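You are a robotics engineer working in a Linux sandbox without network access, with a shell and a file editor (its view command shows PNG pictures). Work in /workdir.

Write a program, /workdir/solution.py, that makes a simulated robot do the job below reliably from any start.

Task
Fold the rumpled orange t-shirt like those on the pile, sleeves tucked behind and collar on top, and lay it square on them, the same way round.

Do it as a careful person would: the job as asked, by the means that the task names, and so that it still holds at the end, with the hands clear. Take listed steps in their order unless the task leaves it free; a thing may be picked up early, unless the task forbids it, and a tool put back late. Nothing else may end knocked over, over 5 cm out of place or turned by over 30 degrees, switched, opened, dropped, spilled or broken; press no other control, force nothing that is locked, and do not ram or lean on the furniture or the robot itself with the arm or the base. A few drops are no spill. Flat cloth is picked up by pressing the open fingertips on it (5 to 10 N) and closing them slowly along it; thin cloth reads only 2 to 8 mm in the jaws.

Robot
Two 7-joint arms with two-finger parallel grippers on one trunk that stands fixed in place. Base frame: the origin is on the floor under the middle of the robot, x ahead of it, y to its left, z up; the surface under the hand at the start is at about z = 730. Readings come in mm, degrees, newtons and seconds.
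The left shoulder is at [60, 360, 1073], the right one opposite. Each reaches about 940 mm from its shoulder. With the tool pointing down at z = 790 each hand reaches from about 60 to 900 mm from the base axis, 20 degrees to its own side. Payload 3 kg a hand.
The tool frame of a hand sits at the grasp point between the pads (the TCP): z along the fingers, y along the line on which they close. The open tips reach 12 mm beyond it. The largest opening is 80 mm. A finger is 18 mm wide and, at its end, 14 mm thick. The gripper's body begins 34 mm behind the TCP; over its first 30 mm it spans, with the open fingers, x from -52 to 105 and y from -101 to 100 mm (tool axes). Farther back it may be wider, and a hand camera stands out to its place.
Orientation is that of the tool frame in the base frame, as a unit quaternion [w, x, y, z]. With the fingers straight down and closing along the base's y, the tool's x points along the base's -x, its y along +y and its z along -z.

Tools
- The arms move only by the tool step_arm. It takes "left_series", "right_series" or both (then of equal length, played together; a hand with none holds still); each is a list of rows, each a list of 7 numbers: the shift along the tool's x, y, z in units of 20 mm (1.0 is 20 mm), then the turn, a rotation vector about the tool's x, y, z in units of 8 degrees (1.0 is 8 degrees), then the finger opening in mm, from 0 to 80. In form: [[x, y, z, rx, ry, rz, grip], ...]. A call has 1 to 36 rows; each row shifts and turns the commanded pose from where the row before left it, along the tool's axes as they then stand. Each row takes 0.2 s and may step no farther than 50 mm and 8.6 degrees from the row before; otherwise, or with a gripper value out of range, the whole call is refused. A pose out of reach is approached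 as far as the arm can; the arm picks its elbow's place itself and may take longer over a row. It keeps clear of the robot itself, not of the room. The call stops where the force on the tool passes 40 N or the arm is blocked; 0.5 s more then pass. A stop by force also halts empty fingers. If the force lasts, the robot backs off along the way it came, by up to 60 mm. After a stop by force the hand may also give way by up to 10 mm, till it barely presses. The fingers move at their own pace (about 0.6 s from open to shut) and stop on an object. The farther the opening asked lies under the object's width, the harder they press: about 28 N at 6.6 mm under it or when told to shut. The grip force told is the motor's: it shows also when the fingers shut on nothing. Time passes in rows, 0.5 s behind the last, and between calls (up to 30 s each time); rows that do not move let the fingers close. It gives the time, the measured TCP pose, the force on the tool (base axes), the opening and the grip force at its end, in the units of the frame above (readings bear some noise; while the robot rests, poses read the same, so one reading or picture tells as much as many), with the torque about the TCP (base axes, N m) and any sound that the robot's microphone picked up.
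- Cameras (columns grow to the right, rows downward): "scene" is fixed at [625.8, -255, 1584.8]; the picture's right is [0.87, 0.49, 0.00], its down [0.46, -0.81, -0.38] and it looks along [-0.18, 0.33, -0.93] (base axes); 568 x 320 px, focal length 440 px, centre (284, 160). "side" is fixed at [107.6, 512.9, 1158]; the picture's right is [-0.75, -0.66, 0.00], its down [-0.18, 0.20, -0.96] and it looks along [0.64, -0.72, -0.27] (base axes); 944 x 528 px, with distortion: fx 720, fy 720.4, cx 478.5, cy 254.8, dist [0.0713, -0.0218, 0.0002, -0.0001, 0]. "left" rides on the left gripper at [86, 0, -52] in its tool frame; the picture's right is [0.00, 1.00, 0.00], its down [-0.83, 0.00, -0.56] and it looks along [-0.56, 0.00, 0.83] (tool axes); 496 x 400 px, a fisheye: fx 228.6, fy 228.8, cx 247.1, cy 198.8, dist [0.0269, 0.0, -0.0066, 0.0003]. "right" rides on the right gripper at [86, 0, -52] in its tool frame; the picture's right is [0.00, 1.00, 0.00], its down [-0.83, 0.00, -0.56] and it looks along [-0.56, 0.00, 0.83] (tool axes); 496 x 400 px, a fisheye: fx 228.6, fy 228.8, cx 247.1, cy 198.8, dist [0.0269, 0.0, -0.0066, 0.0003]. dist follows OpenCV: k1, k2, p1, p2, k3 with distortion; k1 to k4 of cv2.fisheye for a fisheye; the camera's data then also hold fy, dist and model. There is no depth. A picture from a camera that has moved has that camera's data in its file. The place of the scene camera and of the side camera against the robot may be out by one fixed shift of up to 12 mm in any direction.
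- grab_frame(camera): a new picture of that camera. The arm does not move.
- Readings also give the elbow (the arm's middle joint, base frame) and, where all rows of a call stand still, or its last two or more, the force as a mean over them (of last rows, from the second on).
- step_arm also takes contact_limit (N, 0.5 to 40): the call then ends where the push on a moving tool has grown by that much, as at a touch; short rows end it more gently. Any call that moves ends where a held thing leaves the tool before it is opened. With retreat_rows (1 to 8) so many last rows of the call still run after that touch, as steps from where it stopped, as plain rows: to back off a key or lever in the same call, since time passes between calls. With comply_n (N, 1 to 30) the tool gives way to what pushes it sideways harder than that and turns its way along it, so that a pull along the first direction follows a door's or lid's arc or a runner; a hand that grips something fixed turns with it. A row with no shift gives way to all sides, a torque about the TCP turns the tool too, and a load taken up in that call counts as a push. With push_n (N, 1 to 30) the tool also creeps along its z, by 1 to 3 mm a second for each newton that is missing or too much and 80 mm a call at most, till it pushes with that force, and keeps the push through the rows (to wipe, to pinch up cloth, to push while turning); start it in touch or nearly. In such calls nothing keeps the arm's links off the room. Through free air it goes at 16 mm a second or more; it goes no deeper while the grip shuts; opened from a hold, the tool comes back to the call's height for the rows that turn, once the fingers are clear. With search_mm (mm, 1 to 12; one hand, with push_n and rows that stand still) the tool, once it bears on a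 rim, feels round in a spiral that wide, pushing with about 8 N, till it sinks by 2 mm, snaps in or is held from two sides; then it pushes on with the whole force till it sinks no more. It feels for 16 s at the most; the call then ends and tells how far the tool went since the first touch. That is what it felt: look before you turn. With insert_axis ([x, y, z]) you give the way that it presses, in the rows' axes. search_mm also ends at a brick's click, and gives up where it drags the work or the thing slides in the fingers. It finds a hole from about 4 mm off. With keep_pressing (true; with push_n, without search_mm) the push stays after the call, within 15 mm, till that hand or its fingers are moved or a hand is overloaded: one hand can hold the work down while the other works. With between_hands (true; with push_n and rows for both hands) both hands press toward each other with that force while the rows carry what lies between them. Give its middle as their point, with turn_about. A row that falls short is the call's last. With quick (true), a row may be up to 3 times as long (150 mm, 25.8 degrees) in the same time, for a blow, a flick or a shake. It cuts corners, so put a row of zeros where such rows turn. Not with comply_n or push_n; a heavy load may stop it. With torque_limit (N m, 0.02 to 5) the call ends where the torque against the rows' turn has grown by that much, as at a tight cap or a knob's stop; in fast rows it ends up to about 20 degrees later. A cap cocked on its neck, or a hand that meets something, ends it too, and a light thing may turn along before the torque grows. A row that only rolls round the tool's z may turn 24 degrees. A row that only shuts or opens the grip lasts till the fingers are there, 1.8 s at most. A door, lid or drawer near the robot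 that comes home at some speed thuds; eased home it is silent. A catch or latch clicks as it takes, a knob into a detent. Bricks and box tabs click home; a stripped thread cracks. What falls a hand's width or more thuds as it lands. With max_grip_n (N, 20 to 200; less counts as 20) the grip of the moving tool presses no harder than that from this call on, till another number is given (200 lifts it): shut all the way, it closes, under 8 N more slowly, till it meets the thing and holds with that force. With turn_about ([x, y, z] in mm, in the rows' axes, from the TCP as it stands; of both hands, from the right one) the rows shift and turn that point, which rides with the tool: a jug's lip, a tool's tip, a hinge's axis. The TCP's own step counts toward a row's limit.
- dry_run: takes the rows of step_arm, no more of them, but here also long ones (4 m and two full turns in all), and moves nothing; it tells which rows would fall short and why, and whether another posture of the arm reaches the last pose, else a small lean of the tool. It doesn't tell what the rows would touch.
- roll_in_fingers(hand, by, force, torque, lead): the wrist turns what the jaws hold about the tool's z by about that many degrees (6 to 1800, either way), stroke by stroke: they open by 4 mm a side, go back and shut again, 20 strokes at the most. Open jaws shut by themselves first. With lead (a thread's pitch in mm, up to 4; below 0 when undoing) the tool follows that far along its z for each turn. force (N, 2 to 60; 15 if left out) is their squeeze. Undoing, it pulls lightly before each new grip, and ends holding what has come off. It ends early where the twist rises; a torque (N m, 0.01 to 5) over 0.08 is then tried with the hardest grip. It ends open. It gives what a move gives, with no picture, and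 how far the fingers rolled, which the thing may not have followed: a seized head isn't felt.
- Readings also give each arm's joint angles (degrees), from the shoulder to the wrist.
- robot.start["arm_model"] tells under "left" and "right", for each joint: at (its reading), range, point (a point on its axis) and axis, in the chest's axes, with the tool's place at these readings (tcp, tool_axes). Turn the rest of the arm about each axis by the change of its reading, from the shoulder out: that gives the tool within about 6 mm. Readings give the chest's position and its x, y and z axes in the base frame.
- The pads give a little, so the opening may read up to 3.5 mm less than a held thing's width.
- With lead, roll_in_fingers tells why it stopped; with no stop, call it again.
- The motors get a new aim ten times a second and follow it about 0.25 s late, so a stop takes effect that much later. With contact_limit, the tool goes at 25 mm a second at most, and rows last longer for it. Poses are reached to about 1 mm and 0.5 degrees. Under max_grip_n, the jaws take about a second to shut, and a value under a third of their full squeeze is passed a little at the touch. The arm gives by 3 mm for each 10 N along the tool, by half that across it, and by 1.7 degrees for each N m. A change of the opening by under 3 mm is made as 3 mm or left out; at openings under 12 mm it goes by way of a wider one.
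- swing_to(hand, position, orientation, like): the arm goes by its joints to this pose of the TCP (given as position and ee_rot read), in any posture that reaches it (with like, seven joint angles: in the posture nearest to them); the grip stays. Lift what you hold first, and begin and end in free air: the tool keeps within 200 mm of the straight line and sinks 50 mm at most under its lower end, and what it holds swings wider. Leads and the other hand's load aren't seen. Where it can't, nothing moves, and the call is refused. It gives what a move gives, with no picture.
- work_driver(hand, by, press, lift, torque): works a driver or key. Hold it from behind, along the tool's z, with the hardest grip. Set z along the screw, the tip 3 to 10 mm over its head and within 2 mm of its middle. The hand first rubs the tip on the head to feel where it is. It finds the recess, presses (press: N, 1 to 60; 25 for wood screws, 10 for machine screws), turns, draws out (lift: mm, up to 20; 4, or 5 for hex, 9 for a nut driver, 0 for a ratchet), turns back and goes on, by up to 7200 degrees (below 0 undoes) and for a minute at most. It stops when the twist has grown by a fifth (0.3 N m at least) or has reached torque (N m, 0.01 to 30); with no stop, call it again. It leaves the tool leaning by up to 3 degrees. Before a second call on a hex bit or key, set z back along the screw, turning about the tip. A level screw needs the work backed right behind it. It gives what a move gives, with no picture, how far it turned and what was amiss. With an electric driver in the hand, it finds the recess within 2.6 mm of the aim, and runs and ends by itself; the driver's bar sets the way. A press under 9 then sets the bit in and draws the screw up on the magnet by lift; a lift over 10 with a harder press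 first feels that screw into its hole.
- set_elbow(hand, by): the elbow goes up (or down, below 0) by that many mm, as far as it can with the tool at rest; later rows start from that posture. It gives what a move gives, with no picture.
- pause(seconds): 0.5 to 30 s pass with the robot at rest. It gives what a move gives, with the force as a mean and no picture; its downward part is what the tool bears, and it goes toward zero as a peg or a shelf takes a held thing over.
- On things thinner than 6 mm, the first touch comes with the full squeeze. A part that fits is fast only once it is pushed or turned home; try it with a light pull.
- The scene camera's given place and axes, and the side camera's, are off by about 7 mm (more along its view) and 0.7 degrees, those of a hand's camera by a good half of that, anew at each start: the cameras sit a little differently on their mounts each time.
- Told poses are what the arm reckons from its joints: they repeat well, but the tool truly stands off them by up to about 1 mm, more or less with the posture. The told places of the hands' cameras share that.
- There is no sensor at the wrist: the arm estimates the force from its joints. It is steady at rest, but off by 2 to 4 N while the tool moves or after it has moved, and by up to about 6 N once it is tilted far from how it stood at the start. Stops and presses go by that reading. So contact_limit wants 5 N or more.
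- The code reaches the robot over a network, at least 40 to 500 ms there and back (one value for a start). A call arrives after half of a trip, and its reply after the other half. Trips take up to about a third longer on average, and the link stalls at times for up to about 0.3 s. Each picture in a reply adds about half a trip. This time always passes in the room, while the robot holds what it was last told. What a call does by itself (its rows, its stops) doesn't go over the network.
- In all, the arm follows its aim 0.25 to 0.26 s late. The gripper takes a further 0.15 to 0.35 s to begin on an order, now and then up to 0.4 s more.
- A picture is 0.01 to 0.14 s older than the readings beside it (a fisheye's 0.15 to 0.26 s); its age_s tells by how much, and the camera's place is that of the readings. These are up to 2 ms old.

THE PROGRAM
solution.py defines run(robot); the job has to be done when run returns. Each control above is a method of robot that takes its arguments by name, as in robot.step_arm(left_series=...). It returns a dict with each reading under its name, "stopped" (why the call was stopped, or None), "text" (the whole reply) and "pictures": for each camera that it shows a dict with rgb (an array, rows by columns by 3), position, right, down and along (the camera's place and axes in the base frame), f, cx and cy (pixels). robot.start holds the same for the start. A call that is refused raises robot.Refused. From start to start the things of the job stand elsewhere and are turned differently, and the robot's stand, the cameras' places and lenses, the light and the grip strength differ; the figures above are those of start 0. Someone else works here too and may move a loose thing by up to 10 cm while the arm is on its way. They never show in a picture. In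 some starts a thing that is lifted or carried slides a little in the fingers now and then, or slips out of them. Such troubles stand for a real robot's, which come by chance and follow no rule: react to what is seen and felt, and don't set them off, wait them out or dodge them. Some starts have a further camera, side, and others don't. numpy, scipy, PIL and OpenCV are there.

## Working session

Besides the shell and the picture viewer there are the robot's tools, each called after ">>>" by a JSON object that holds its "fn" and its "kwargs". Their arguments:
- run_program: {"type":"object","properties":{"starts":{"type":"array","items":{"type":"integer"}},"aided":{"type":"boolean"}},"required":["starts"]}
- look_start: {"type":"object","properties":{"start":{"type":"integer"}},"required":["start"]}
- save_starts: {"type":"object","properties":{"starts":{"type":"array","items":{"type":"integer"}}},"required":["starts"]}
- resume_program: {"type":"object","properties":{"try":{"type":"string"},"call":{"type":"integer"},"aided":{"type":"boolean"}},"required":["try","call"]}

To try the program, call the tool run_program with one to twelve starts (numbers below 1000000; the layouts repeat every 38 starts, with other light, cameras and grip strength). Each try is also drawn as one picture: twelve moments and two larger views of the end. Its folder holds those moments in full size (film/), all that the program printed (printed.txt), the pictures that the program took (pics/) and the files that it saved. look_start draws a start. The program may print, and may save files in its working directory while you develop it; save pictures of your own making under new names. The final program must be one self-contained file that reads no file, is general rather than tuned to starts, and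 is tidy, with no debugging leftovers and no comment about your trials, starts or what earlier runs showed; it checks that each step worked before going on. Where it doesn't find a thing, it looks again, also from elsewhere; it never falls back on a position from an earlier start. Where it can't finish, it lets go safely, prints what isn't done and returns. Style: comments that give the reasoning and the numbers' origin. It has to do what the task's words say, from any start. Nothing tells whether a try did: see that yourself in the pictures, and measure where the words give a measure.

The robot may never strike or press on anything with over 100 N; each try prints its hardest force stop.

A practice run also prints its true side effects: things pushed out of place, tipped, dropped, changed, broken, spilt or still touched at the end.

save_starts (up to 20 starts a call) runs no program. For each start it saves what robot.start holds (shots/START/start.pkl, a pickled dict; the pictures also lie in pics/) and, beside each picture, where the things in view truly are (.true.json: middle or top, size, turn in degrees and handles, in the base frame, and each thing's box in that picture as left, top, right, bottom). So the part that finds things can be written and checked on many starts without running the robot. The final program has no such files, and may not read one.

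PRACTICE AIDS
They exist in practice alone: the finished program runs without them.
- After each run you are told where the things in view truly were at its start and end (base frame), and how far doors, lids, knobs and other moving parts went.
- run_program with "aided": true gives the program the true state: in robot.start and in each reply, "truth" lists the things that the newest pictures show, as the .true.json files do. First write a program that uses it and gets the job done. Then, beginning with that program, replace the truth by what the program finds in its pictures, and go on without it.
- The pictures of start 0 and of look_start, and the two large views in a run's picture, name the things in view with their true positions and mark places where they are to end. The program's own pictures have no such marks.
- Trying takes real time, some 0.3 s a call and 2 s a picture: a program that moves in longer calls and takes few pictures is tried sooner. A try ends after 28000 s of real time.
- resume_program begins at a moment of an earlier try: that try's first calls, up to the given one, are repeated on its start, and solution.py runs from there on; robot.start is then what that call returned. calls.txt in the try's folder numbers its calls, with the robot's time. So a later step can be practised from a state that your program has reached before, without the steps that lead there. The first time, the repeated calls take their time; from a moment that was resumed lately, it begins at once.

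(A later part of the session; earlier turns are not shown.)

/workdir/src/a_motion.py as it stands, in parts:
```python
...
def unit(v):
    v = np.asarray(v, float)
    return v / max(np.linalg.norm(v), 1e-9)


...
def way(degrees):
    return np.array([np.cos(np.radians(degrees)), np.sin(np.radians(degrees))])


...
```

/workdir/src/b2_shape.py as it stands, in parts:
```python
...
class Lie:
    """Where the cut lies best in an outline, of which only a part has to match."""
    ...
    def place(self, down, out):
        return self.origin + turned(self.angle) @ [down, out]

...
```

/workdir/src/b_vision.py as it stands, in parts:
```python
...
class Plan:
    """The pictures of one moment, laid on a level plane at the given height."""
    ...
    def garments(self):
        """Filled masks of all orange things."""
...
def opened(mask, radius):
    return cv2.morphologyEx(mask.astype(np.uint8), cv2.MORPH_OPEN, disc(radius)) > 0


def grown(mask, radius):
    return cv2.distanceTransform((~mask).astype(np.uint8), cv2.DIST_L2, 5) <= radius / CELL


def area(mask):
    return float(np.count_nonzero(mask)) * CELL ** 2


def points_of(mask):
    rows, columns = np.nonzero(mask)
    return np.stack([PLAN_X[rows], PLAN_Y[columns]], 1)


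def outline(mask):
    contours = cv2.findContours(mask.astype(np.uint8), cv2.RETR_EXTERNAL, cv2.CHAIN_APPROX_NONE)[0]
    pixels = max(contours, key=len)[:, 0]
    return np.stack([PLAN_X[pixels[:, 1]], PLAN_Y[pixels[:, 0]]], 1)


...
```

View /workdir/view/b.jpg

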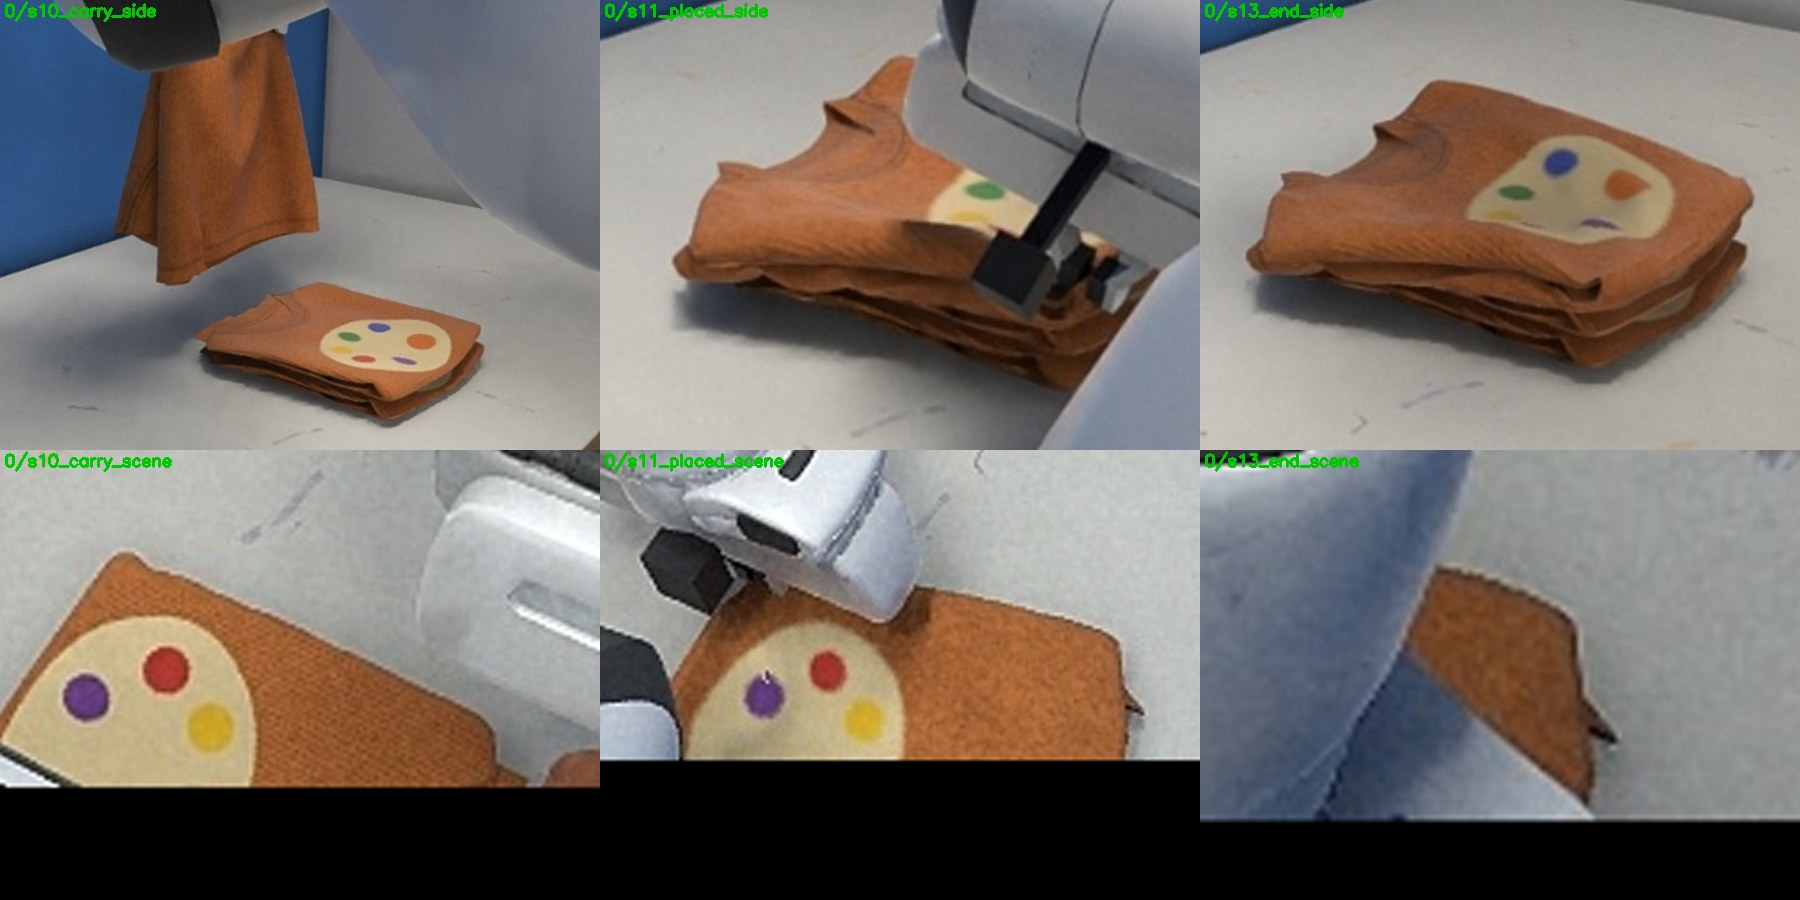

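View /workdir/runs/017_start0/film.png

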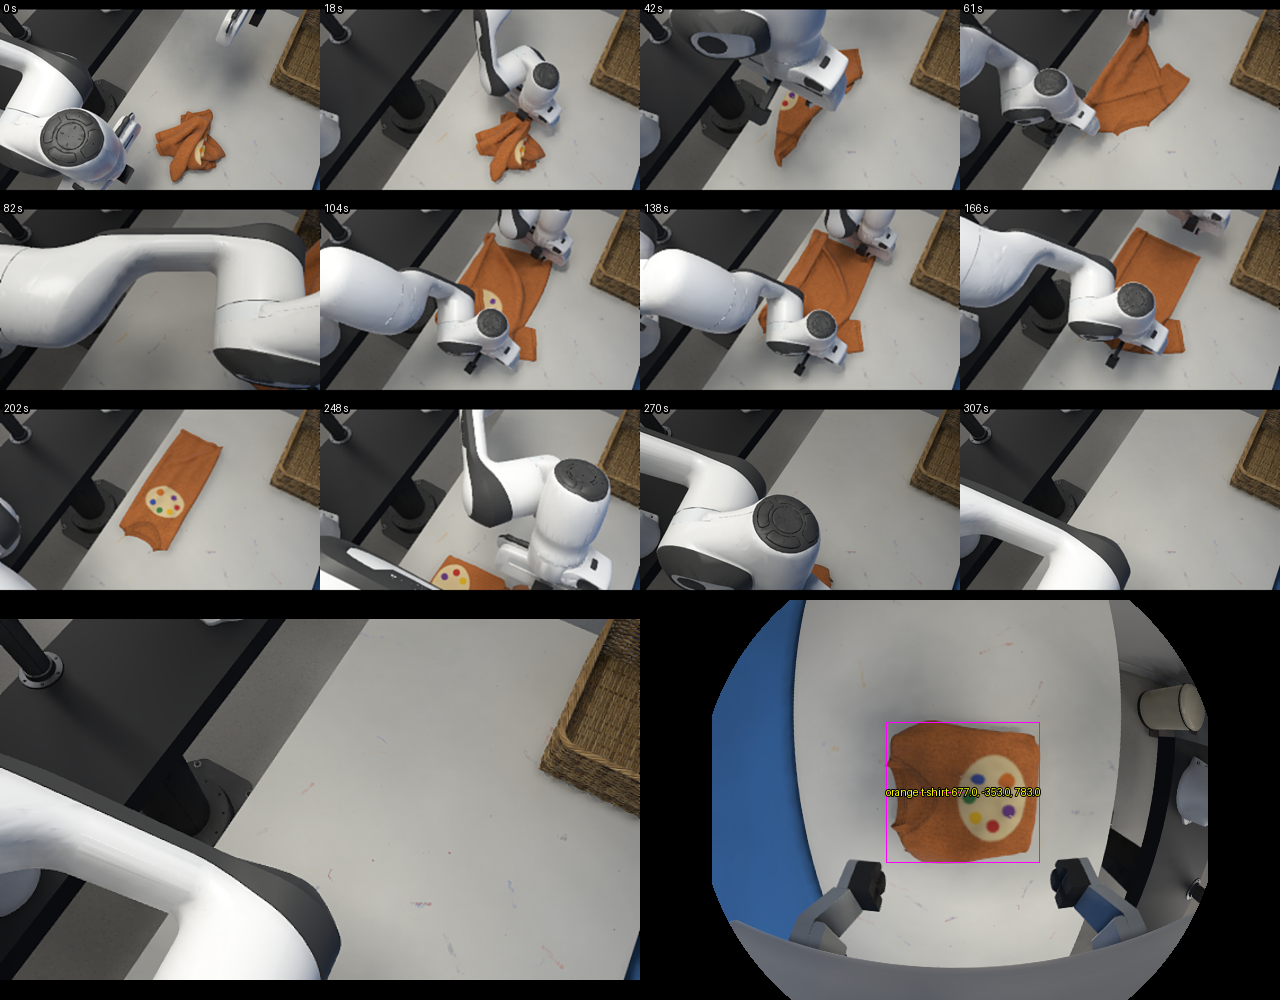

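```bash
cd /workdir && python3 dev/sheet.py 017 0,16,28,26,13 'laid|turned|d08_strip|d0[6-7]_strip' 4 310 0.6; grep -H -E "^(laid|turned|line|diagonal|rope)" runs/017_start{0,16,28,26,13,6,10}/log.txt | sed 's/runs.017_start//; s/.log.txt//' | cut -c1-150
```

```text
0:rope {'left': array([560., 350.]), 'right': array([ 514., -202.])} reach 525 length 554
0:diagonal 620 136 [602.  78.] print 0.0
0:laid score 453 angle 82.0 [ 444. -144.] up False
0:line tip [  6. -60.] top [  42. -127.] corner [ 493. -121.] hem [478. -65.]
0:turned score 601 angle 87.8 [ 469. -139.] up False
0:line tip [  3. -53.] top [  36. -124.] corner [ 499. -148.] hem [497. -92.]
0:turned score 596 angle 88.8 [ 471. -139.] up True
0:line tip [  8. -51.] top [  29. -102.] corner [ 505. -171.] hem [504. -93.]
16:rope {'left': array([580., 296.]), 'right': array([ 570., -240.])} reach 526 length 536
16:diagonal 489 131 [630.  11.] print 0.0
16:laid score 503 angle 82.9 [ 504. -190.] up False
16:line tip [  7. -54.] top [  40. -124.] corner [ 412. -120.] hem [426. -64.]
16:turned score 571 angle 92.6 [ 535. -187.] up False
16:line tip [  2. -57.] top [  37. -127.] corner [ 474. -131.] hem [487. -75.]
16:turned score 601 angle 90.4 [ 536. -186.] up True
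16:line tip [  6. -60.] top [  29. -110.] corner [ 465. -149.] hem [480. -59.]
28:rope {'left': array([472., 516.]), 'right': array([454., -32.])} reach 527 length 548
28:diagonal 542 136 [468. 286.] print 0.0
28:laid score 523 angle 85.6 [330.  71.] up False
28:line tip [  6. -57.] top [  39. -127.] corner [ 496. -118.] hem [474. -62.]
28:turned score 601 angle 92.0 [363.  72.] up False
28:line tip [  4. -59.] top [  40. -128.] corner [ 485. -101.] hem [485. -45.]
28:turned score 582 angle 97.0 [365.  83.] up True
28:line tip [  6. -62.] top [  33. -119.] corner [ 496. -154.] hem [493. -69.]
26:rope {'left': array([458., 480.]), 'right': array([464., -80.])} reach 530 length 560
13:rope {'left': array([524., 290.]), 'right': array([ 518., -244.])} reach 520 length 534
13:diagonal 379 134 [570.  60.] print 0.0
6:rope {'left': array([442., 304.]), 'right': array([ 462., -244.])} reach 534 length 548
6:diagonal 545 133 [464.  22.] print 0.0
6:laid score 527 angle 86.0 [ 338. -178.] up True
6:line tip [  4. -55.] top [  30. -106.] corner [430. -95.] hem [473. -18.]
10:rope {'left': array([430., 394.]), 'right': array([ 450., -154.])} reach 523 length 548
10:diagonal 572 138 [460. 168.] print 0.0
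10:laid score 531 angle 87.3 [342. -49.] up True
10:line tip [  8. -51.] top [ 26. -95.] corner [ 412. -128.] hem [422. -36.]
```

View /workdir/view/a.jpg

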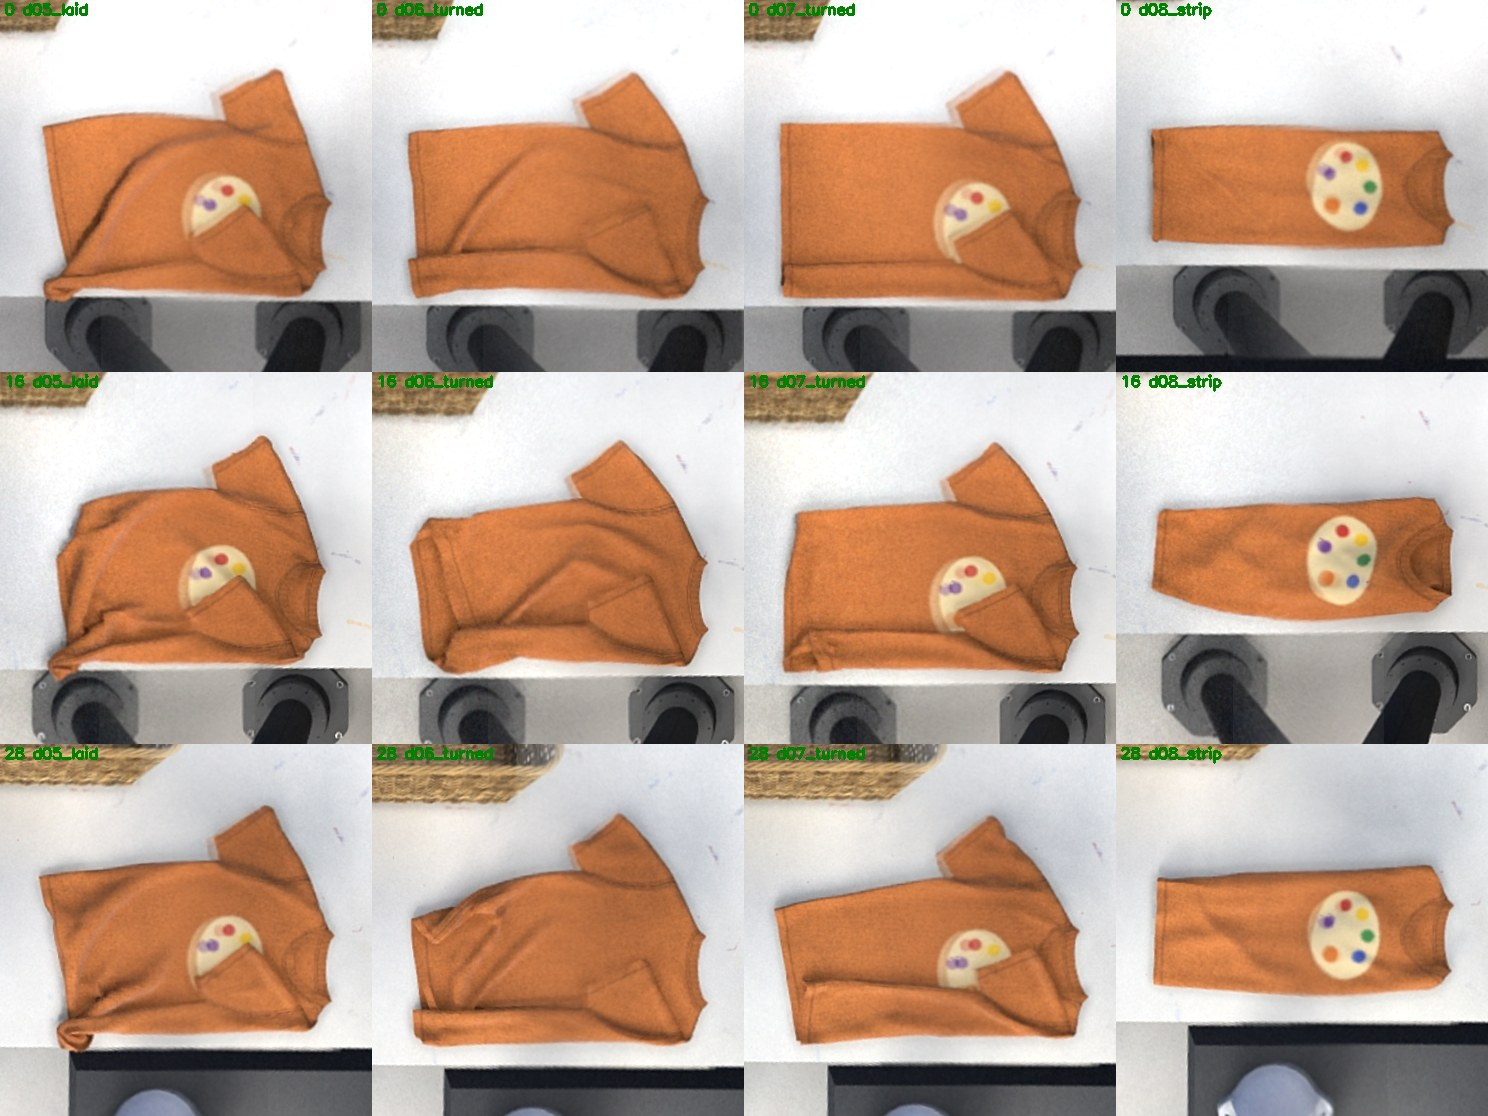

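```bash
cd /workdir && cat dev/fake2.py dev/x_rehearse.py; python3 - <<'E'
import json,glob
for n in (0,28,10):
    for f in sorted(glob.glob(f'/workdir/shots/{n}/pics/*.true.json')):
        d=json.load(open(f)); d=d if isinstance(d,list) else d.get('things',d)
        print(n,f[-20:],[t['name'] for t in d])
E
grep -h "^near" runs/017_*/log.txt; cat runs/017_start0/printed.txt | head -20; tail -22 runs/017_start2/log.txt | cut -c1-250
```

```text
"offline smoke test: an ideal robot, scripted cloth"
import sys,pickle,runpy,numpy as np,os
from scipy.spatial.transform import Rotation as R
sys.path.insert(0,'/workdir/dev'); from layouts import layout
n=int(sys.argv[1]); os.makedirs('/tmp/f',exist_ok=True); os.chdir('/tmp/f'); open('log.txt','w')
class Robot:
    class Refused(Exception): pass
    def __init__(s): s.start=pickle.load(open(f'/workdir/shots/{n}/start.pkl','rb')); s.s=dict(s.start,stopped=None,text='',t=0)
    def step_arm(s,**k):
        for h in('left','right'):
            if h+'_series' not in k: continue
            w,x,y,z=s.s[h+'_ee_rot']; r=R.from_quat([x,y,z,w]); p=np.array(s.s[h+'_position']); assert len(k[h+'_series'])<=36
            for row in k[h+'_series']: p=p+r.apply(np.array(row[:3])*20); r=r*R.from_rotvec(np.array(row[3:6])*8,degrees=True)
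            x,y,z,w=r.as_quat(); s.s.update({h+'_position':p,h+'_ee_rot':[w,x,y,z],h+'_grip_width':row[6] or 4})
        return dict(s.s)
    def swing_to(s,hand,position,orientation,like): s.s.update({hand+'_position':position,hand+'_ee_rot':orientation}); return dict(s.s)
    def dry_run(s,**k): assert all(len(v)<=36 for v in k.values()); return dict(text='')
    def grab_frame(s,camera): return dict(pictures=s.start['pictures'])
g=runpy.run_path('/workdir/solution.py'); G=g['run'].__globals__; G.update(g); J=G['Job']; F=G['Frame']
L=layout(n); P=max((t for k,t in L.items() if 'folded' in k),key=lambda t:t['centre'][2]); near=dict(zip(range(38),[340,432,456,280,324,380,186,386,296,342,190,488,300,335,240,336,384,190,240,404,386,450,390,284,290,246,240,294,190,238,388,342,390,406,400,336,382,346]))[n]
def survey(s):
    s.near=near; s.pile=F(P['centre'][:2],P['yaw']+90); s.basket=s.pile.box(G['PILE_SIZE'])[:,1].max()+480; s.settle(); G['log']('near',near,'yc',s.yc,'xn',s.xn); return [s.arms.robot.start['pictures'][h] for h in('left','right')]
J.survey=survey
J.locate_pile=lambda s,spot:setattr(s,'pile',F(spot,s.pile.angle))
J.stack_outline=lambda s,pic,spot:F(spot,s.pile.angle)
g['run'](Robot())
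print(n,*[l.strip() for l in open('log.txt') if l.startswith(('near ','route','Trace','  ')) or 'Error' in l or 'FAIL' in l],sep=' | ')

# rehearsal: real robot, scripted cloth
import inspect as _in
def _shirt_in(self,cams,height=0):
    class P: cream=np.zeros((len(PLAN_X),len(PLAN_Y)),bool)
    plan=P(); self.k+=1; k=self.k; T=lambda ang,o:CUT@turned(ang).T+o
    X=PLAN_X[:,None]; Y=PLAN_Y[None]
    if k==1: return plan,self.heap
    if k==2: x,y=max(self.near+180,450),max(self.pile_left()+70,-230); return plan,filled([[x,y-15],[x+100,y+300],[x,y+550],[x-100,y+300]])
    if k==3: return plan,filled(T(136,[self.xn+228,self.yc-135]))&(X>self.xn-20)
    m=filled(T(90,[self.xn+125,self.yc-244]))&(X>self.xn+6)
    if k==4: plan.cream=m
    if k>=5: m&=X<self.xn+206
    plan.prints=lambda:[]
    return plan,m
_move=Arms.move
def _safe_move(self,steps,*a,**k):
    try: _move(self,steps,*a,**k)
    except Trouble as t:
        who=[f.function for f in _in.stack()[1:4]]
        if who[0]=='travel' and 'force' not in str(t): log('TRAVELSHORT',who); raise
        log('FAIL',who,t)
        if 'force' in str(t): _move(self,{h:[dict(z=self.aim[h][2]+100)] for h in steps})
def run(robot):
    global dbg,snap
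    _S['n']=_STARTS.get(str(robot.start['left_position']),0); _S['robot']=_Log(robot); _S['cams']=[]
    dbg=lambda *a,**k:None; snap=dbg
    try:
        job=Job(_S['robot']); cams=job.survey(); arms=job.arms
        plan,heap=job.shirt_in(cams,8); job.heap=heap; job.k=0
        mid=points_of(heap).mean(0)
        job.park('right'); job.pinch({'left':(mid,-90)},70,TABLE+20)
        arms.move({'left':[dict(z=TABLE+520),dict(x=max(job.near-120,150),y=850),dict(grip=80)]},wait=3)
        job.overview(500,0,470)
        Job.shirt_in=_shirt_in; Arms.move=_safe_move
        Job.squeeze=lambda s,h:True
        Arms.picture0=Arms.picture
        Arms.picture=lambda s,h:Arms.picture0(s,h) if _in.stack()[1].function=='over_pile' else None
        job.open_up(cams); lie=job.look('laid')
        job.fold_sides(lie); frame,strip=job.measure_strip(); job.bring_pile(points_of(strip)[:,1].min())
        job.return_pile(job.carry(*job.measure_strip()))
    except Exception as e:
        log(_tb.format_exc()); print('EXC',repr(e)[:100])
0 s/000_left.true.json ['orange t-shirt', 'folded orange t-shirt', 'folded orange t-shirt']
0 /000_right.true.json ['orange t-shirt', 'folded orange t-shirt', 'folded orange t-shirt']
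0 /000_scene.true.json ['orange t-shirt', 'folded orange t-shirt', 'folded orange t-shirt']
0 s/000_side.true.json ['orange t-shirt', 'folded orange t-shirt', 'folded orange t-shirt']
28 s/000_left.true.json ['orange t-shirt', 'folded orange t-shirt', 'folded orange t-shirt']
28 /000_right.true.json ['orange t-shirt', 'folded orange t-shirt', 'folded orange t-shirt']
28 /000_scene.true.json ['orange t-shirt', 'folded orange t-shirt', 'folded orange t-shirt']
28 s/000_side.true.json ['orange t-shirt', 'folded orange t-shirt', 'folded orange t-shirt']
10 s/000_left.true.json ['orange t-shirt', 'folded orange t-shirt', 'wash basket', 'folded orange t-shirt']
10 /000_right.true.json ['orange t-shirt', 'folded orange t-shirt', 'wash basket', 'folded orange t-shirt']
10 /000_scene.true.json ['orange t-shirt', 'folded orange t-shirt', 'wash basket', 'folded orange t-shirt']
10 s/000_side.true.json ['orange t-shirt', 'folded orange t-shirt', 'wash basket', 'folded orange t-shirt']
near 337.0 pile [ 684. -353.] 1.1 left -243 basket 292.0 yc 103 xn 367.0
near 441.0 pile [ 704. -381.] 30.7 left -227 basket 342.0 yc 214 xn 471.0
near 193.0 pile [ 371. -313.] -3.1 left -199 basket 384.0 yc 185 xn 241.0
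near 487.0 pile [ 800. -304.] -28.4 left -151 basket 600.0 yc 306 xn 517.0
near 335.0 pile [ 653. -590.] 15.4 left -454 basket 120.0 yc 85 xn 365.0
near 385.0 pile [ 568. -427.] 0.7 left -317 basket 176.0 yc 52 xn 415.0
near 431.0 pile [ 676. -196.] -29.3 left -42 basket 600.0 yc 295 xn 461.0
near 237.0 pile [ 473. -245.] 9.0 left -120 basket 344.0 yc 156 xn 285.0
near 193.0 pile [ 395. -212.] -12.4 left -80 basket 390.0 yc 306 xn 241.0
near 285.0 pile [ 584. -419.] 18.4 left -279 basket 170.0 yc 104 xn 330
near 189.0 pile [ 483. -542.] 10.0 left -415 basket 64.0 yc 51 xn 237.0
near 391.0 pile [ 613. -328.] -31.8 left -173 basket 288.0 yc 288 xn 421.0
diagonal 519 136 [687. 276.] print 0.0
#29 [491s t=71.7] step 12  | r [690,276,779] F[1,-1,2] w44.0 q[42,90,7,33,-18,10,-80] stopped in row 12 (right hand): the force on the tool passed its limit at 40 N (the readings are from after the stop); the commanded pose is now the measured one ri
Traceback (most recent call last):
  File "solution.py", line 1022, in run
    try: _run(_S['robot'])
         ~~~~^^^^^^^^^^^^^
  File "solution.py", line 958, in run
    job.open_up(job.survey())
    ~~~~~~~~~~~^^^^^^^^^^^^^^
  File "solution.py", line 734, in open_up
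    self.pinch({'right': (shoulder, wrap(lie.angle, 90, 180))})
    ~~~~~~~~~~^^^^^^^^^^^^^^^^^^^^^^^^^^^^^^^^^^^^^^^^^^^^^^^^^
  File "solution.py", line 641, in pinch
    arms.move({h: [dict(down[h], z=z + 130)] * approach + [dict(down[h], z=z + 14)] for h in spots}, ease=1)
    ~~~~~~~~~^^^^^^^^^^^^^^^^^^^^^^^^^^^^^^^^^^^^^^^^^^^^^^^^^^^^^^^^^^^^^^^^^^^^^^^^^^^^^^^^^^^^^^^^^^^^^^^
  File "solution.py", line 162, in move
    self._play({h: (p[first:first + 36], r[first:first + 36]) for h, (p, r) in paths.items()}, options)
    ~~~~~~~~~~^^^^^^^^^^^^^^^^^^^^^^^^^^^^^^^^^^^^^^^^^^^^^^^^^^^^^^^^^^^^^^^^^^^^^^^^^^^^^^^^^^^^^^^^^
  File "solution.py", line 196, in _play
    raise Trouble("a move fell short: %s" % (self.now["stopped"] or "out of reach"))
<run_path>.Trouble: a move fell short: stopped in row 12 (right hand): the force on the tool passed its limit at 40 N (the readings are from after the stop); the commanded pose is now the measured one
```

```bash
cd /workdir && for n in 3 26; do grep -A14 "^rope" runs/017_start$n/log.txt | cut -c1-420; done; grep -B3 -A8 "diagonal" runs/017_start1/log.txt | cut -c1-260; python3 dev/sheet.py 017 all 'rope' 6 330 0.45
```

```text
rope {'left': array([438., 318.]), 'right': array([ 478., -220.])} reach 527 length 539
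#18 [213s t=38.3] step 12  | l [438,299,875] F[0,1,1] w43.8 q[17,-5,-8,160,-2,25,10] | r [464,-204,875] F[-3,-2,2] w44.0 q[20,2,1,150,0,27,-110] 
#19 dry every row is in reach
PERFORM open_up 35 {(0.0, 0.0): inf}
#20 [217s t=40.0] step 4  | l [438,296,758] F[1,1,0] w43.8 q[14,20,-2,156,7,5,3] | r [464,-204,758] F[-3,-2,-1] w44.0 q[20,23,1,147,-1,10,-110] 
#21 [228s t=41.2] step 3  | l [438,297,747] F[1,0,1] w43.8 q[12,22,-1,155,8,2,3] | r [465,-205,746] F[-3,0,1] w44.0 q[20,26,0,147,-2,8,-109] 
#22 [252s t=43.8] step 4 {'push_n': 7.0} | l [438,296,745] F[0,0,3] w3.6 q[11,23,0,155,8,2,2] | r [464,-204,742] F[-3,0,1] w5.0 q[20,26,1,146,-2,8,-109] stopped in row 3 (right hand): the force on the tool passed its limit at 40 N (the readings are from after the stop); the commanded pose is now the measured one
pinch trouble a move fell short: stopped in row 3 (right hand): the force on the tool passed its limit at 40 N (the readings are from after the stop); the commanded pose is now the measured one
pinched {'left': 3.6, 'right': 5.0}
#23 [266s t=45.2] step 1  | l [438,297,758] F[0,0,0] w43.6 q[12,20,0,156,8,4,2] | r [464,-204,758] F[-2,-1,0] w44.0 q[19,23,1,147,-2,10,-109] 
#24 [272s t=46.6] step 3  | l [438,296,747] F[0,0,1] w43.6 q[11,22,0,155,8,2,2] | r [464,-204,747] F[-4,0,1] w44.0 q[19,26,1,147,-2,8,-109] 
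#25 [298s t=49.3] step 4 {'push_n': 7.0} | l [438,297,745] F[0,0,8] w4.0 q[10,23,1,155,8,2,2] | r [465,-204,743] F[-3,-1,6] w4.2 q[19,26,1,146,-2,7,-109] 
pinched {'left': 4.0, 'right': 4.2}
#26 [336s t=53.2] step 16  | l [710,364,1127] F[0,-1,0] w3.8 q[9,17,-10,88,3,75,-2] | r [711,-115,1124] F[-2,-2,-3] w4.2 q[19,27,3,73,-1,81,-69] 
#27 [373s t=56.7] step 14  | l [340,364,800] F[0,0,2] w3.8 q[10,1,-10,171,2,16,-3] | r [341,-114,799] F[-3,1,1] w4.2 q[33,10,6,160,-8,10,-43] 
rope {'left': array([458., 480.]), 'right': array([464., -80.])} reach 530 length 560
#18 [220s t=40.1] step 11  | l [456,461,875] F[0,1,-2] w44.0 q[-1,-1,-13,155,0,26,-22] | r [456,-61,875] F[0,0,-1] w44.0 q[23,11,14,138,-4,31,-72] 
#19 dry every row is in reach
PERFORM open_up 35 {(0.0, 0.0): inf}
#20 [225s t=41.7] step 4  | l [455,459,759] F[0,0,1] w44.0 q[-7,22,-4,152,14,7,-32] | r [456,-61,759] F[0,0,0] w44.0 q[27,29,8,135,-15,17,-65] 
#21 [235s t=42.9] step 3  | l [455,459,746] F[0,-1,0] w44.0 q[-8,24,-3,151,14,5,-33] | r [456,-61,747] F[-1,0,0] w44.0 q[27,31,8,135,-15,15,-65] 
#22 [251s t=44.5] step 4 {'push_n': 7.0} | l [457,459,745] F[-1,-2,-1] w24.4 q[-8,24,-3,150,14,6,-33] | r [456,-60,742] F[-1,0,1] w3.2 q[27,32,8,134,-15,15,-65] stopped in row 3 (right hand): the force on the tool passed its limit at 40 N (the readings are from after the stop); the commanded pose is now the measured one
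pinch trouble a move fell short: stopped in row 3 (right hand): the force on the tool passed its limit at 40 N (the readings are from after the stop); the commanded pose is now the measured one
pinched {'left': 24.4, 'right': 3.2}
#23 [265s t=46.1] step 1  | l [457,459,759] F[-2,0,-2] w43.6 q[-7,22,-4,151,13,7,-32] | r [457,-59,759] F[0,-1,0] w43.6 q[26,29,9,135,-14,17,-65] 
#24 [276s t=47.4] step 3  | l [456,459,746] F[2,0,0] w43.6 q[-8,24,-3,151,14,5,-32] | r [455,-60,746] F[-1,0,0] w43.6 q[27,31,8,134,-15,15,-64] 
#25 [296s t=49.2] step 4 {'push_n': 7.0} | l [456,459,745] F[-1,-1,0] w3.8 q[-9,24,-2,150,14,6,-33] | r [456,-62,742] F[-1,0,1] w28.8 q[26,32,8,134,-15,15,-65] stopped in row 3 (right hand): the force on the tool passed its limit at 40 N (the readings are from after the stop); the commanded pose is now the measured one
pinch trouble a move fell short: stopped in row 3 (right hand): the force on the tool passed its limit at 40 N (the readings are from after the stop); the commanded pose is now the measured one
pinched {'left': 3.8, 'right': 28.8}
#26 [308s t=50.5] step 1  | l [456,459,758] F[0,0,0] w43.8 q[-8,22,-3,151,13,8,-33] | r [456,-62,759] F[0,0,0] w43.6 q[25,29,9,135,-15,17,-65] 
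#26 [437s t=66.7] step 1  | r [481,8,765] F[0,0,0] w49.6 q[39,33,2,123,-3,23,-46] 
#27 [464s t=69.9] step 11  | r [642,144,1131] F[-1,0,0] w79.6 q[42,45,3,44,-10,86,-45] 
#28 pic right corners=[[751,361,733],[460,475,760],[490,-29,737],[633,33,732]] top_z=783 own_corners=[[700,272,737],[486,476,767],[755,350,731],[504,-21,731]] lies_open=0.57 neck=[665,85,732] 
diagonal 604 136 [717. 192.] print 0.0
#29 [498s t=74.1] step 11  | r [718,193,760] F[0,0,2] w43.5 q[41,80,0,41,-26,35,-73] 
#30 [507s t=75.2] step 1  | r [716,192,760] F[0,2,1] w43.5 q[41,79,0,43,-26,35,-73] 
#31 [523s t=77.3] step 4 {'push_n': 7.0} | r [720,191,753] F[-1,1,0] w0.0 q[41,82,0,40,-26,35,-73] 
pinched {'right': 0.0}
#32 [534s t=78.9] step 1  | r [717,192,760] F[0,2,0] w43.5 q[42,80,0,43,-26,35,-72] 
#33 [541s t=80.1] step 1  | r [716,191,760] F[0,2,1] w43.3 q[42,79,0,44,-26,35,-72] 
#34 [556s t=82.4] step 4 {'push_n': 7.0} | r [722,192,751] F[-2,1,0] w0.0 q[41,84,0,36,-25,37,-74] 
pinched {'right': 0.0}
```

View /workdir/view/a.jpg

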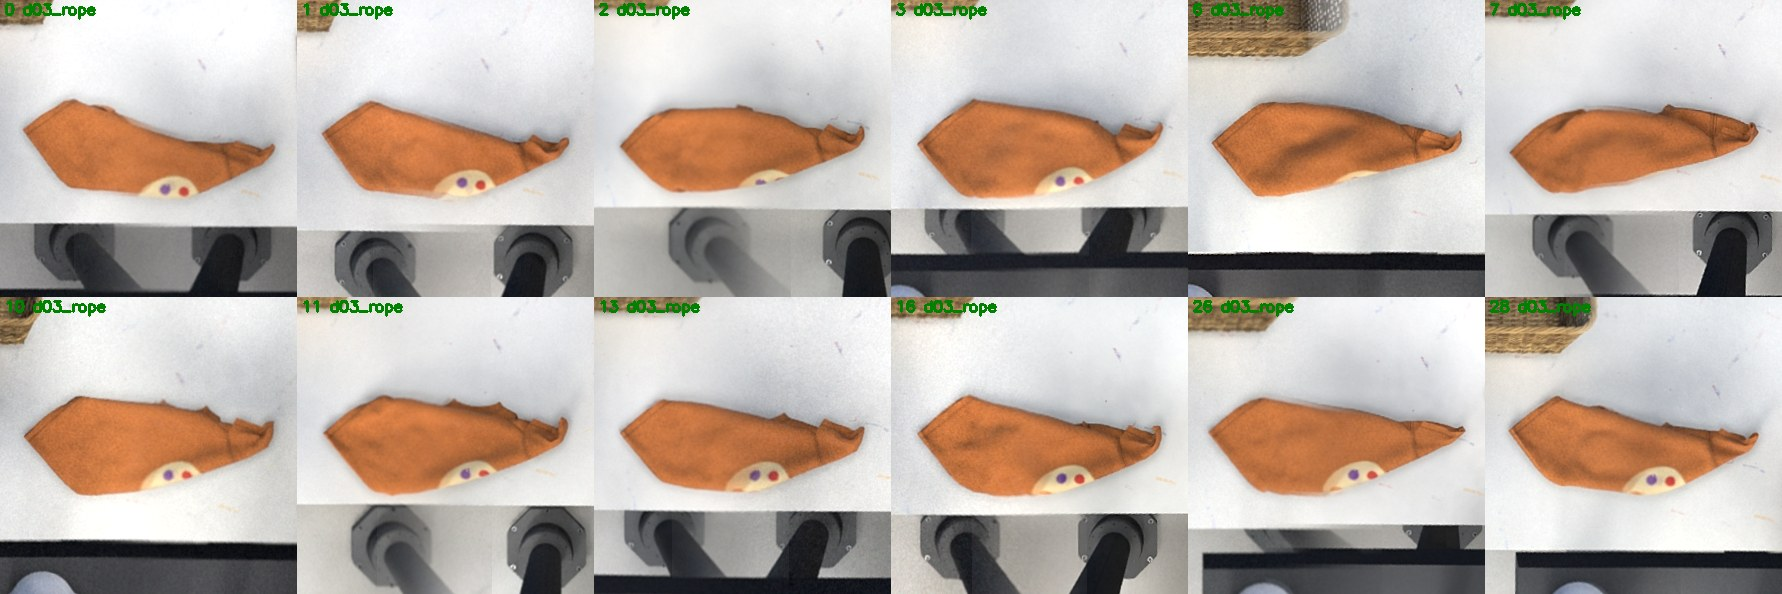

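```bash
cd /workdir && cat dev/zoom.py | head -30; cat > dev/t10.py <<'E'
import sys,glob,pickle,re,numpy as np
exec(open('/workdir/src/a_motion.py').read()+open('/workdir/src/b_vision.py').read()+open('/workdir/src/b2_shape.py').read())
for f in sorted(sum([glob.glob(f'/workdir/runs/{r}_start*/d*_{k}.pkl') for r in sys.argv[1:] for k in ('laid','turned')],[])):
    cams=pickle.load(open(f,'rb')); plan=Plan(cams,734.)
    m=max(plan.garments(),key=lambda m:points_of(m)[:,1].mean()+area(m)/1000); m=opened(m,5)
    inner=~grown(~m,10)
    lie=Lie(m)
    side=1 if lie.place(0,100)[0]>lie.place(0,-100)[0] else -1
    rim=outline(m); along,out=way(lie.angle),way(lie.angle+90*side)
    corner=rim[np.argmax(rim@unit(along+0.8*out))]; c2=rim[np.argmax(rim@unit(along-0.8*out))]
    P=points_of(m); q=np.sum(np.linalg.norm(P-corner,axis=1)<100)*4/(np.pi*1e4)*360
    print(f[14:-4],'score',round(lie.score),'cream',area(m&plan.cream),'notorange',area(opened(inner&~plan.orange,3)),'area',area(m),'corner dist',round(np.linalg.norm(corner-lie.place(2,57*side))),'angle',round(q),'hem',round(np.linalg.norm(corner-c2)))
E
python3 dev/t10.py 017 016
```

```text
"zoomed plan views from saved cameras: zoom.py NCOLS x0 x1 y0 y1 z scale pkls..."
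import sys,glob,pickle,numpy as np,cv2
src=open('/workdir/src/a_motion.py').read()+open('/workdir/src/b_vision.py').read()
exec(src)
def ortho(cams,x0,x1,y0,y1,z,s,grid=True):
    X=np.arange(x1,x0,-1/s); Y=np.arange(y1,y0,-1/s)
    g=np.stack(np.broadcast_arrays(X[:,None],Y[None],z),-1).astype(np.float32)
    tot=0;w=0
    for c in cams:
        u,v,free=project(c,g)
        col=cv2.remap(balanced(c['rgb']),u.astype(np.float32),v.astype(np.float32),cv2.INTER_CUBIC)
        ray=g-c['position']; sh=free*(ray[...,2]**2/np.sum(ray**2,-1))**6
        tot=tot+col*sh[...,None]; w=w+sh
    im=np.clip(tot/np.maximum(w,1e-9)[...,None]*230,0,255).astype(np.uint8)[:,:,::-1].copy()
    if grid:
        for x in np.arange(np.ceil(x0/50)*50,x1,50):
            r=int((x1-x)*s); cv2.line(im,(0,r),(12,r),(0,0,0),1); cv2.putText(im,str(int(x)),(14,r+4),0,0.35,(0,0,0),1)
            for y in np.arange(np.ceil(y0/50)*50,y1,50): cv2.circle(im,(int((y1-y)*s),r),1,(255,0,0),-1)
        for y in np.arange(np.ceil(y0/50)*50,y1,50):
            c=int((y1-y)*s); cv2.putText(im,str(int(y)),(c-12,im.shape[0]-4),0,0.35,(0,0,0),1)
    return im
if __name__=='__main__':
    n=int(sys.argv[1]); x0,x1,y0,y1,z,s=map(float,sys.argv[2:8])
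    fs=[f for a in sys.argv[8:] for f in sorted(glob.glob(a))]
    ims=[]
    for f in fs:
        im=ortho(pickle.load(open(f,'rb')),x0,x1,y0,y1,z,s); cv2.putText(im,f[-30:],(40,14),0,0.45,(0,120,0),1); ims.append(im)
    while len(ims)%n: ims.append(ims[0]*0)
    cv2.imwrite('/workdir/view/a.jpg',np.vstack([np.hstack(ims[i:i+n]) for i in range(0,len(ims),n)]),[1,90])
016_start0/d05_laid score 558 cream 0.0 notorange 0.0 area 145720.0 corner dist 505 angle 98 hem 320
016_start0/d06_turned score 594 cream 4324.0 notorange 9308.0 area 143768.0 corner dist 500 angle 102 hem 270
016_start1/d05_laid score 631 cream 0.0 notorange 0.0 area 147064.0 corner dist 503 angle 99 hem 313
016_start1/d06_turned score 591 cream 4268.0 notorange 8924.0 area 140624.0 corner dist 491 angle 101 hem 272
016_start10/d05_laid score 577 cream 0.0 notorange 0.0 area 145764.0 corner dist 497 angle 100 hem 325
016_start10/d06_turned score 661 cream 4328.0 notorange 8760.0 area 138944.0 corner dist 491 angle 99 hem 278
016_start11/d05_laid score 509 cream 0.0 notorange 0.0 area 139792.0 corner dist 495 angle 100 hem 306
016_start11/d06_turned score 462 cream 4660.0 notorange 8912.0 area 134092.0 corner dist 474 angle 101 hem 264
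016_start13/d05_laid score 512 cream 0.0 notorange 0.0 area 146696.0 corner dist 490 angle 101 hem 308
016_start13/d06_turned score 560 cream 4140.0 notorange 8864.0 area 140528.0 corner dist 481 angle 101 hem 286
016_start16/d05_laid score 516 cream 0.0 notorange 0.0 area 140748.0 corner dist 502 angle 100 hem 299
016_start16/d06_turned score 680 cream 4432.0 notorange 9312.0 area 139788.0 corner dist 497 angle 100 hem 276
016_start2/d05_laid score 414 cream 0.0 notorange 0.0 area 141084.0 corner dist 494 angle 101 hem 290
016_start2/d06_turned score 499 cream 4224.0 notorange 8316.0 area 136888.0 corner dist 494 angle 101 hem 274
016_start26/d05_laid score 570 cream 0.0 notorange 0.0 area 147324.0 corner dist 502 angle 100 hem 313
016_start26/d06_turned score 601 cream 3552.0 notorange 8320.0 area 142284.0 corner dist 503 angle 101 hem 284
016_start28/d05_laid score 575 cream 0.0 notorange 0.0 area 144524.0 corner dist 500 angle 97 hem 302
016_start28/d06_turned score 676 cream 4168.0 notorange 8700.0 area 142320.0 corner dist 495 angle 103 hem 276
016_start3/d05_laid score 540 cream 0.0 notorange 0.0 area 142344.0 corner dist 495 angle 99 hem 318
016_start3/d06_turned score 619 cream 4512.0 notorange 8584.0 area 135608.0 corner dist 491 angle 101 hem 268
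016_start6/d05_laid score 649 cream 0.0 notorange 0.0 area 145056.0 corner dist 504 angle 97 hem 299
016_start6/d06_turned score 662 cream 4488.0 notorange 8620.0 area 145076.0 corner dist 498 angle 104 hem 276
016_start7/d07_laid score 451 cream 0.0 notorange 0.0 area 134484.0 corner dist 476 angle 115 hem 248
016_start7/d08_turned score 485 cream 3480.0 notorange 6620.0 area 133932.0 corner dist 446 angle 97 hem 345
017_start0/d05_laid score 453 cream 2084.0 notorange 6980.0 area 134560.0 corner dist 495 angle 97 hem 282
017_start0/d06_turned score 601 cream 0.0 notorange 0.0 area 137928.0 corner dist 506 angle 98 hem 268
017_start0/d07_turned score 596 cream 2508.0 notorange 8028.0 area 147144.0 corner dist 515 angle 95 hem 282
017_start10/d05_laid score 531 cream 3884.0 notorange 8060.0 area 125440.0 corner dist 416 angle 120 hem 299
017_start16/d05_laid score 503 cream 2488.0 notorange 6996.0 area 125868.0 corner dist 415 angle 132 hem 286
017_start16/d06_turned score 571 cream 0.0 notorange 0.0 area 130864.0 corner dist 477 angle 121 hem 212
017_start16/d07_turned score 601 cream 3296.0 notorange 8412.0 area 136428.0 corner dist 472 angle 107 hem 259
017_start28/d05_laid score 523 cream 2256.0 notorange 6664.0 area 132960.0 corner dist 497 angle 87 hem 280
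017_start28/d06_turned score 601 cream 0.0 notorange 0.0 area 133376.0 corner dist 485 angle 107 hem 190
017_start28/d07_turned score 582 cream 2740.0 notorange 7300.0 area 130776.0 corner dist 503 angle 99 hem 224
017_start3/d05_laid score 295 cream 1308.0 notorange 5392.0 area 71196.0 corner dist 477 angle 46 hem 20
017_start6/d05_laid score 527 cream 3132.0 notorange 7460.0 area 134916.0 corner dist 430 angle 169 hem 273
```

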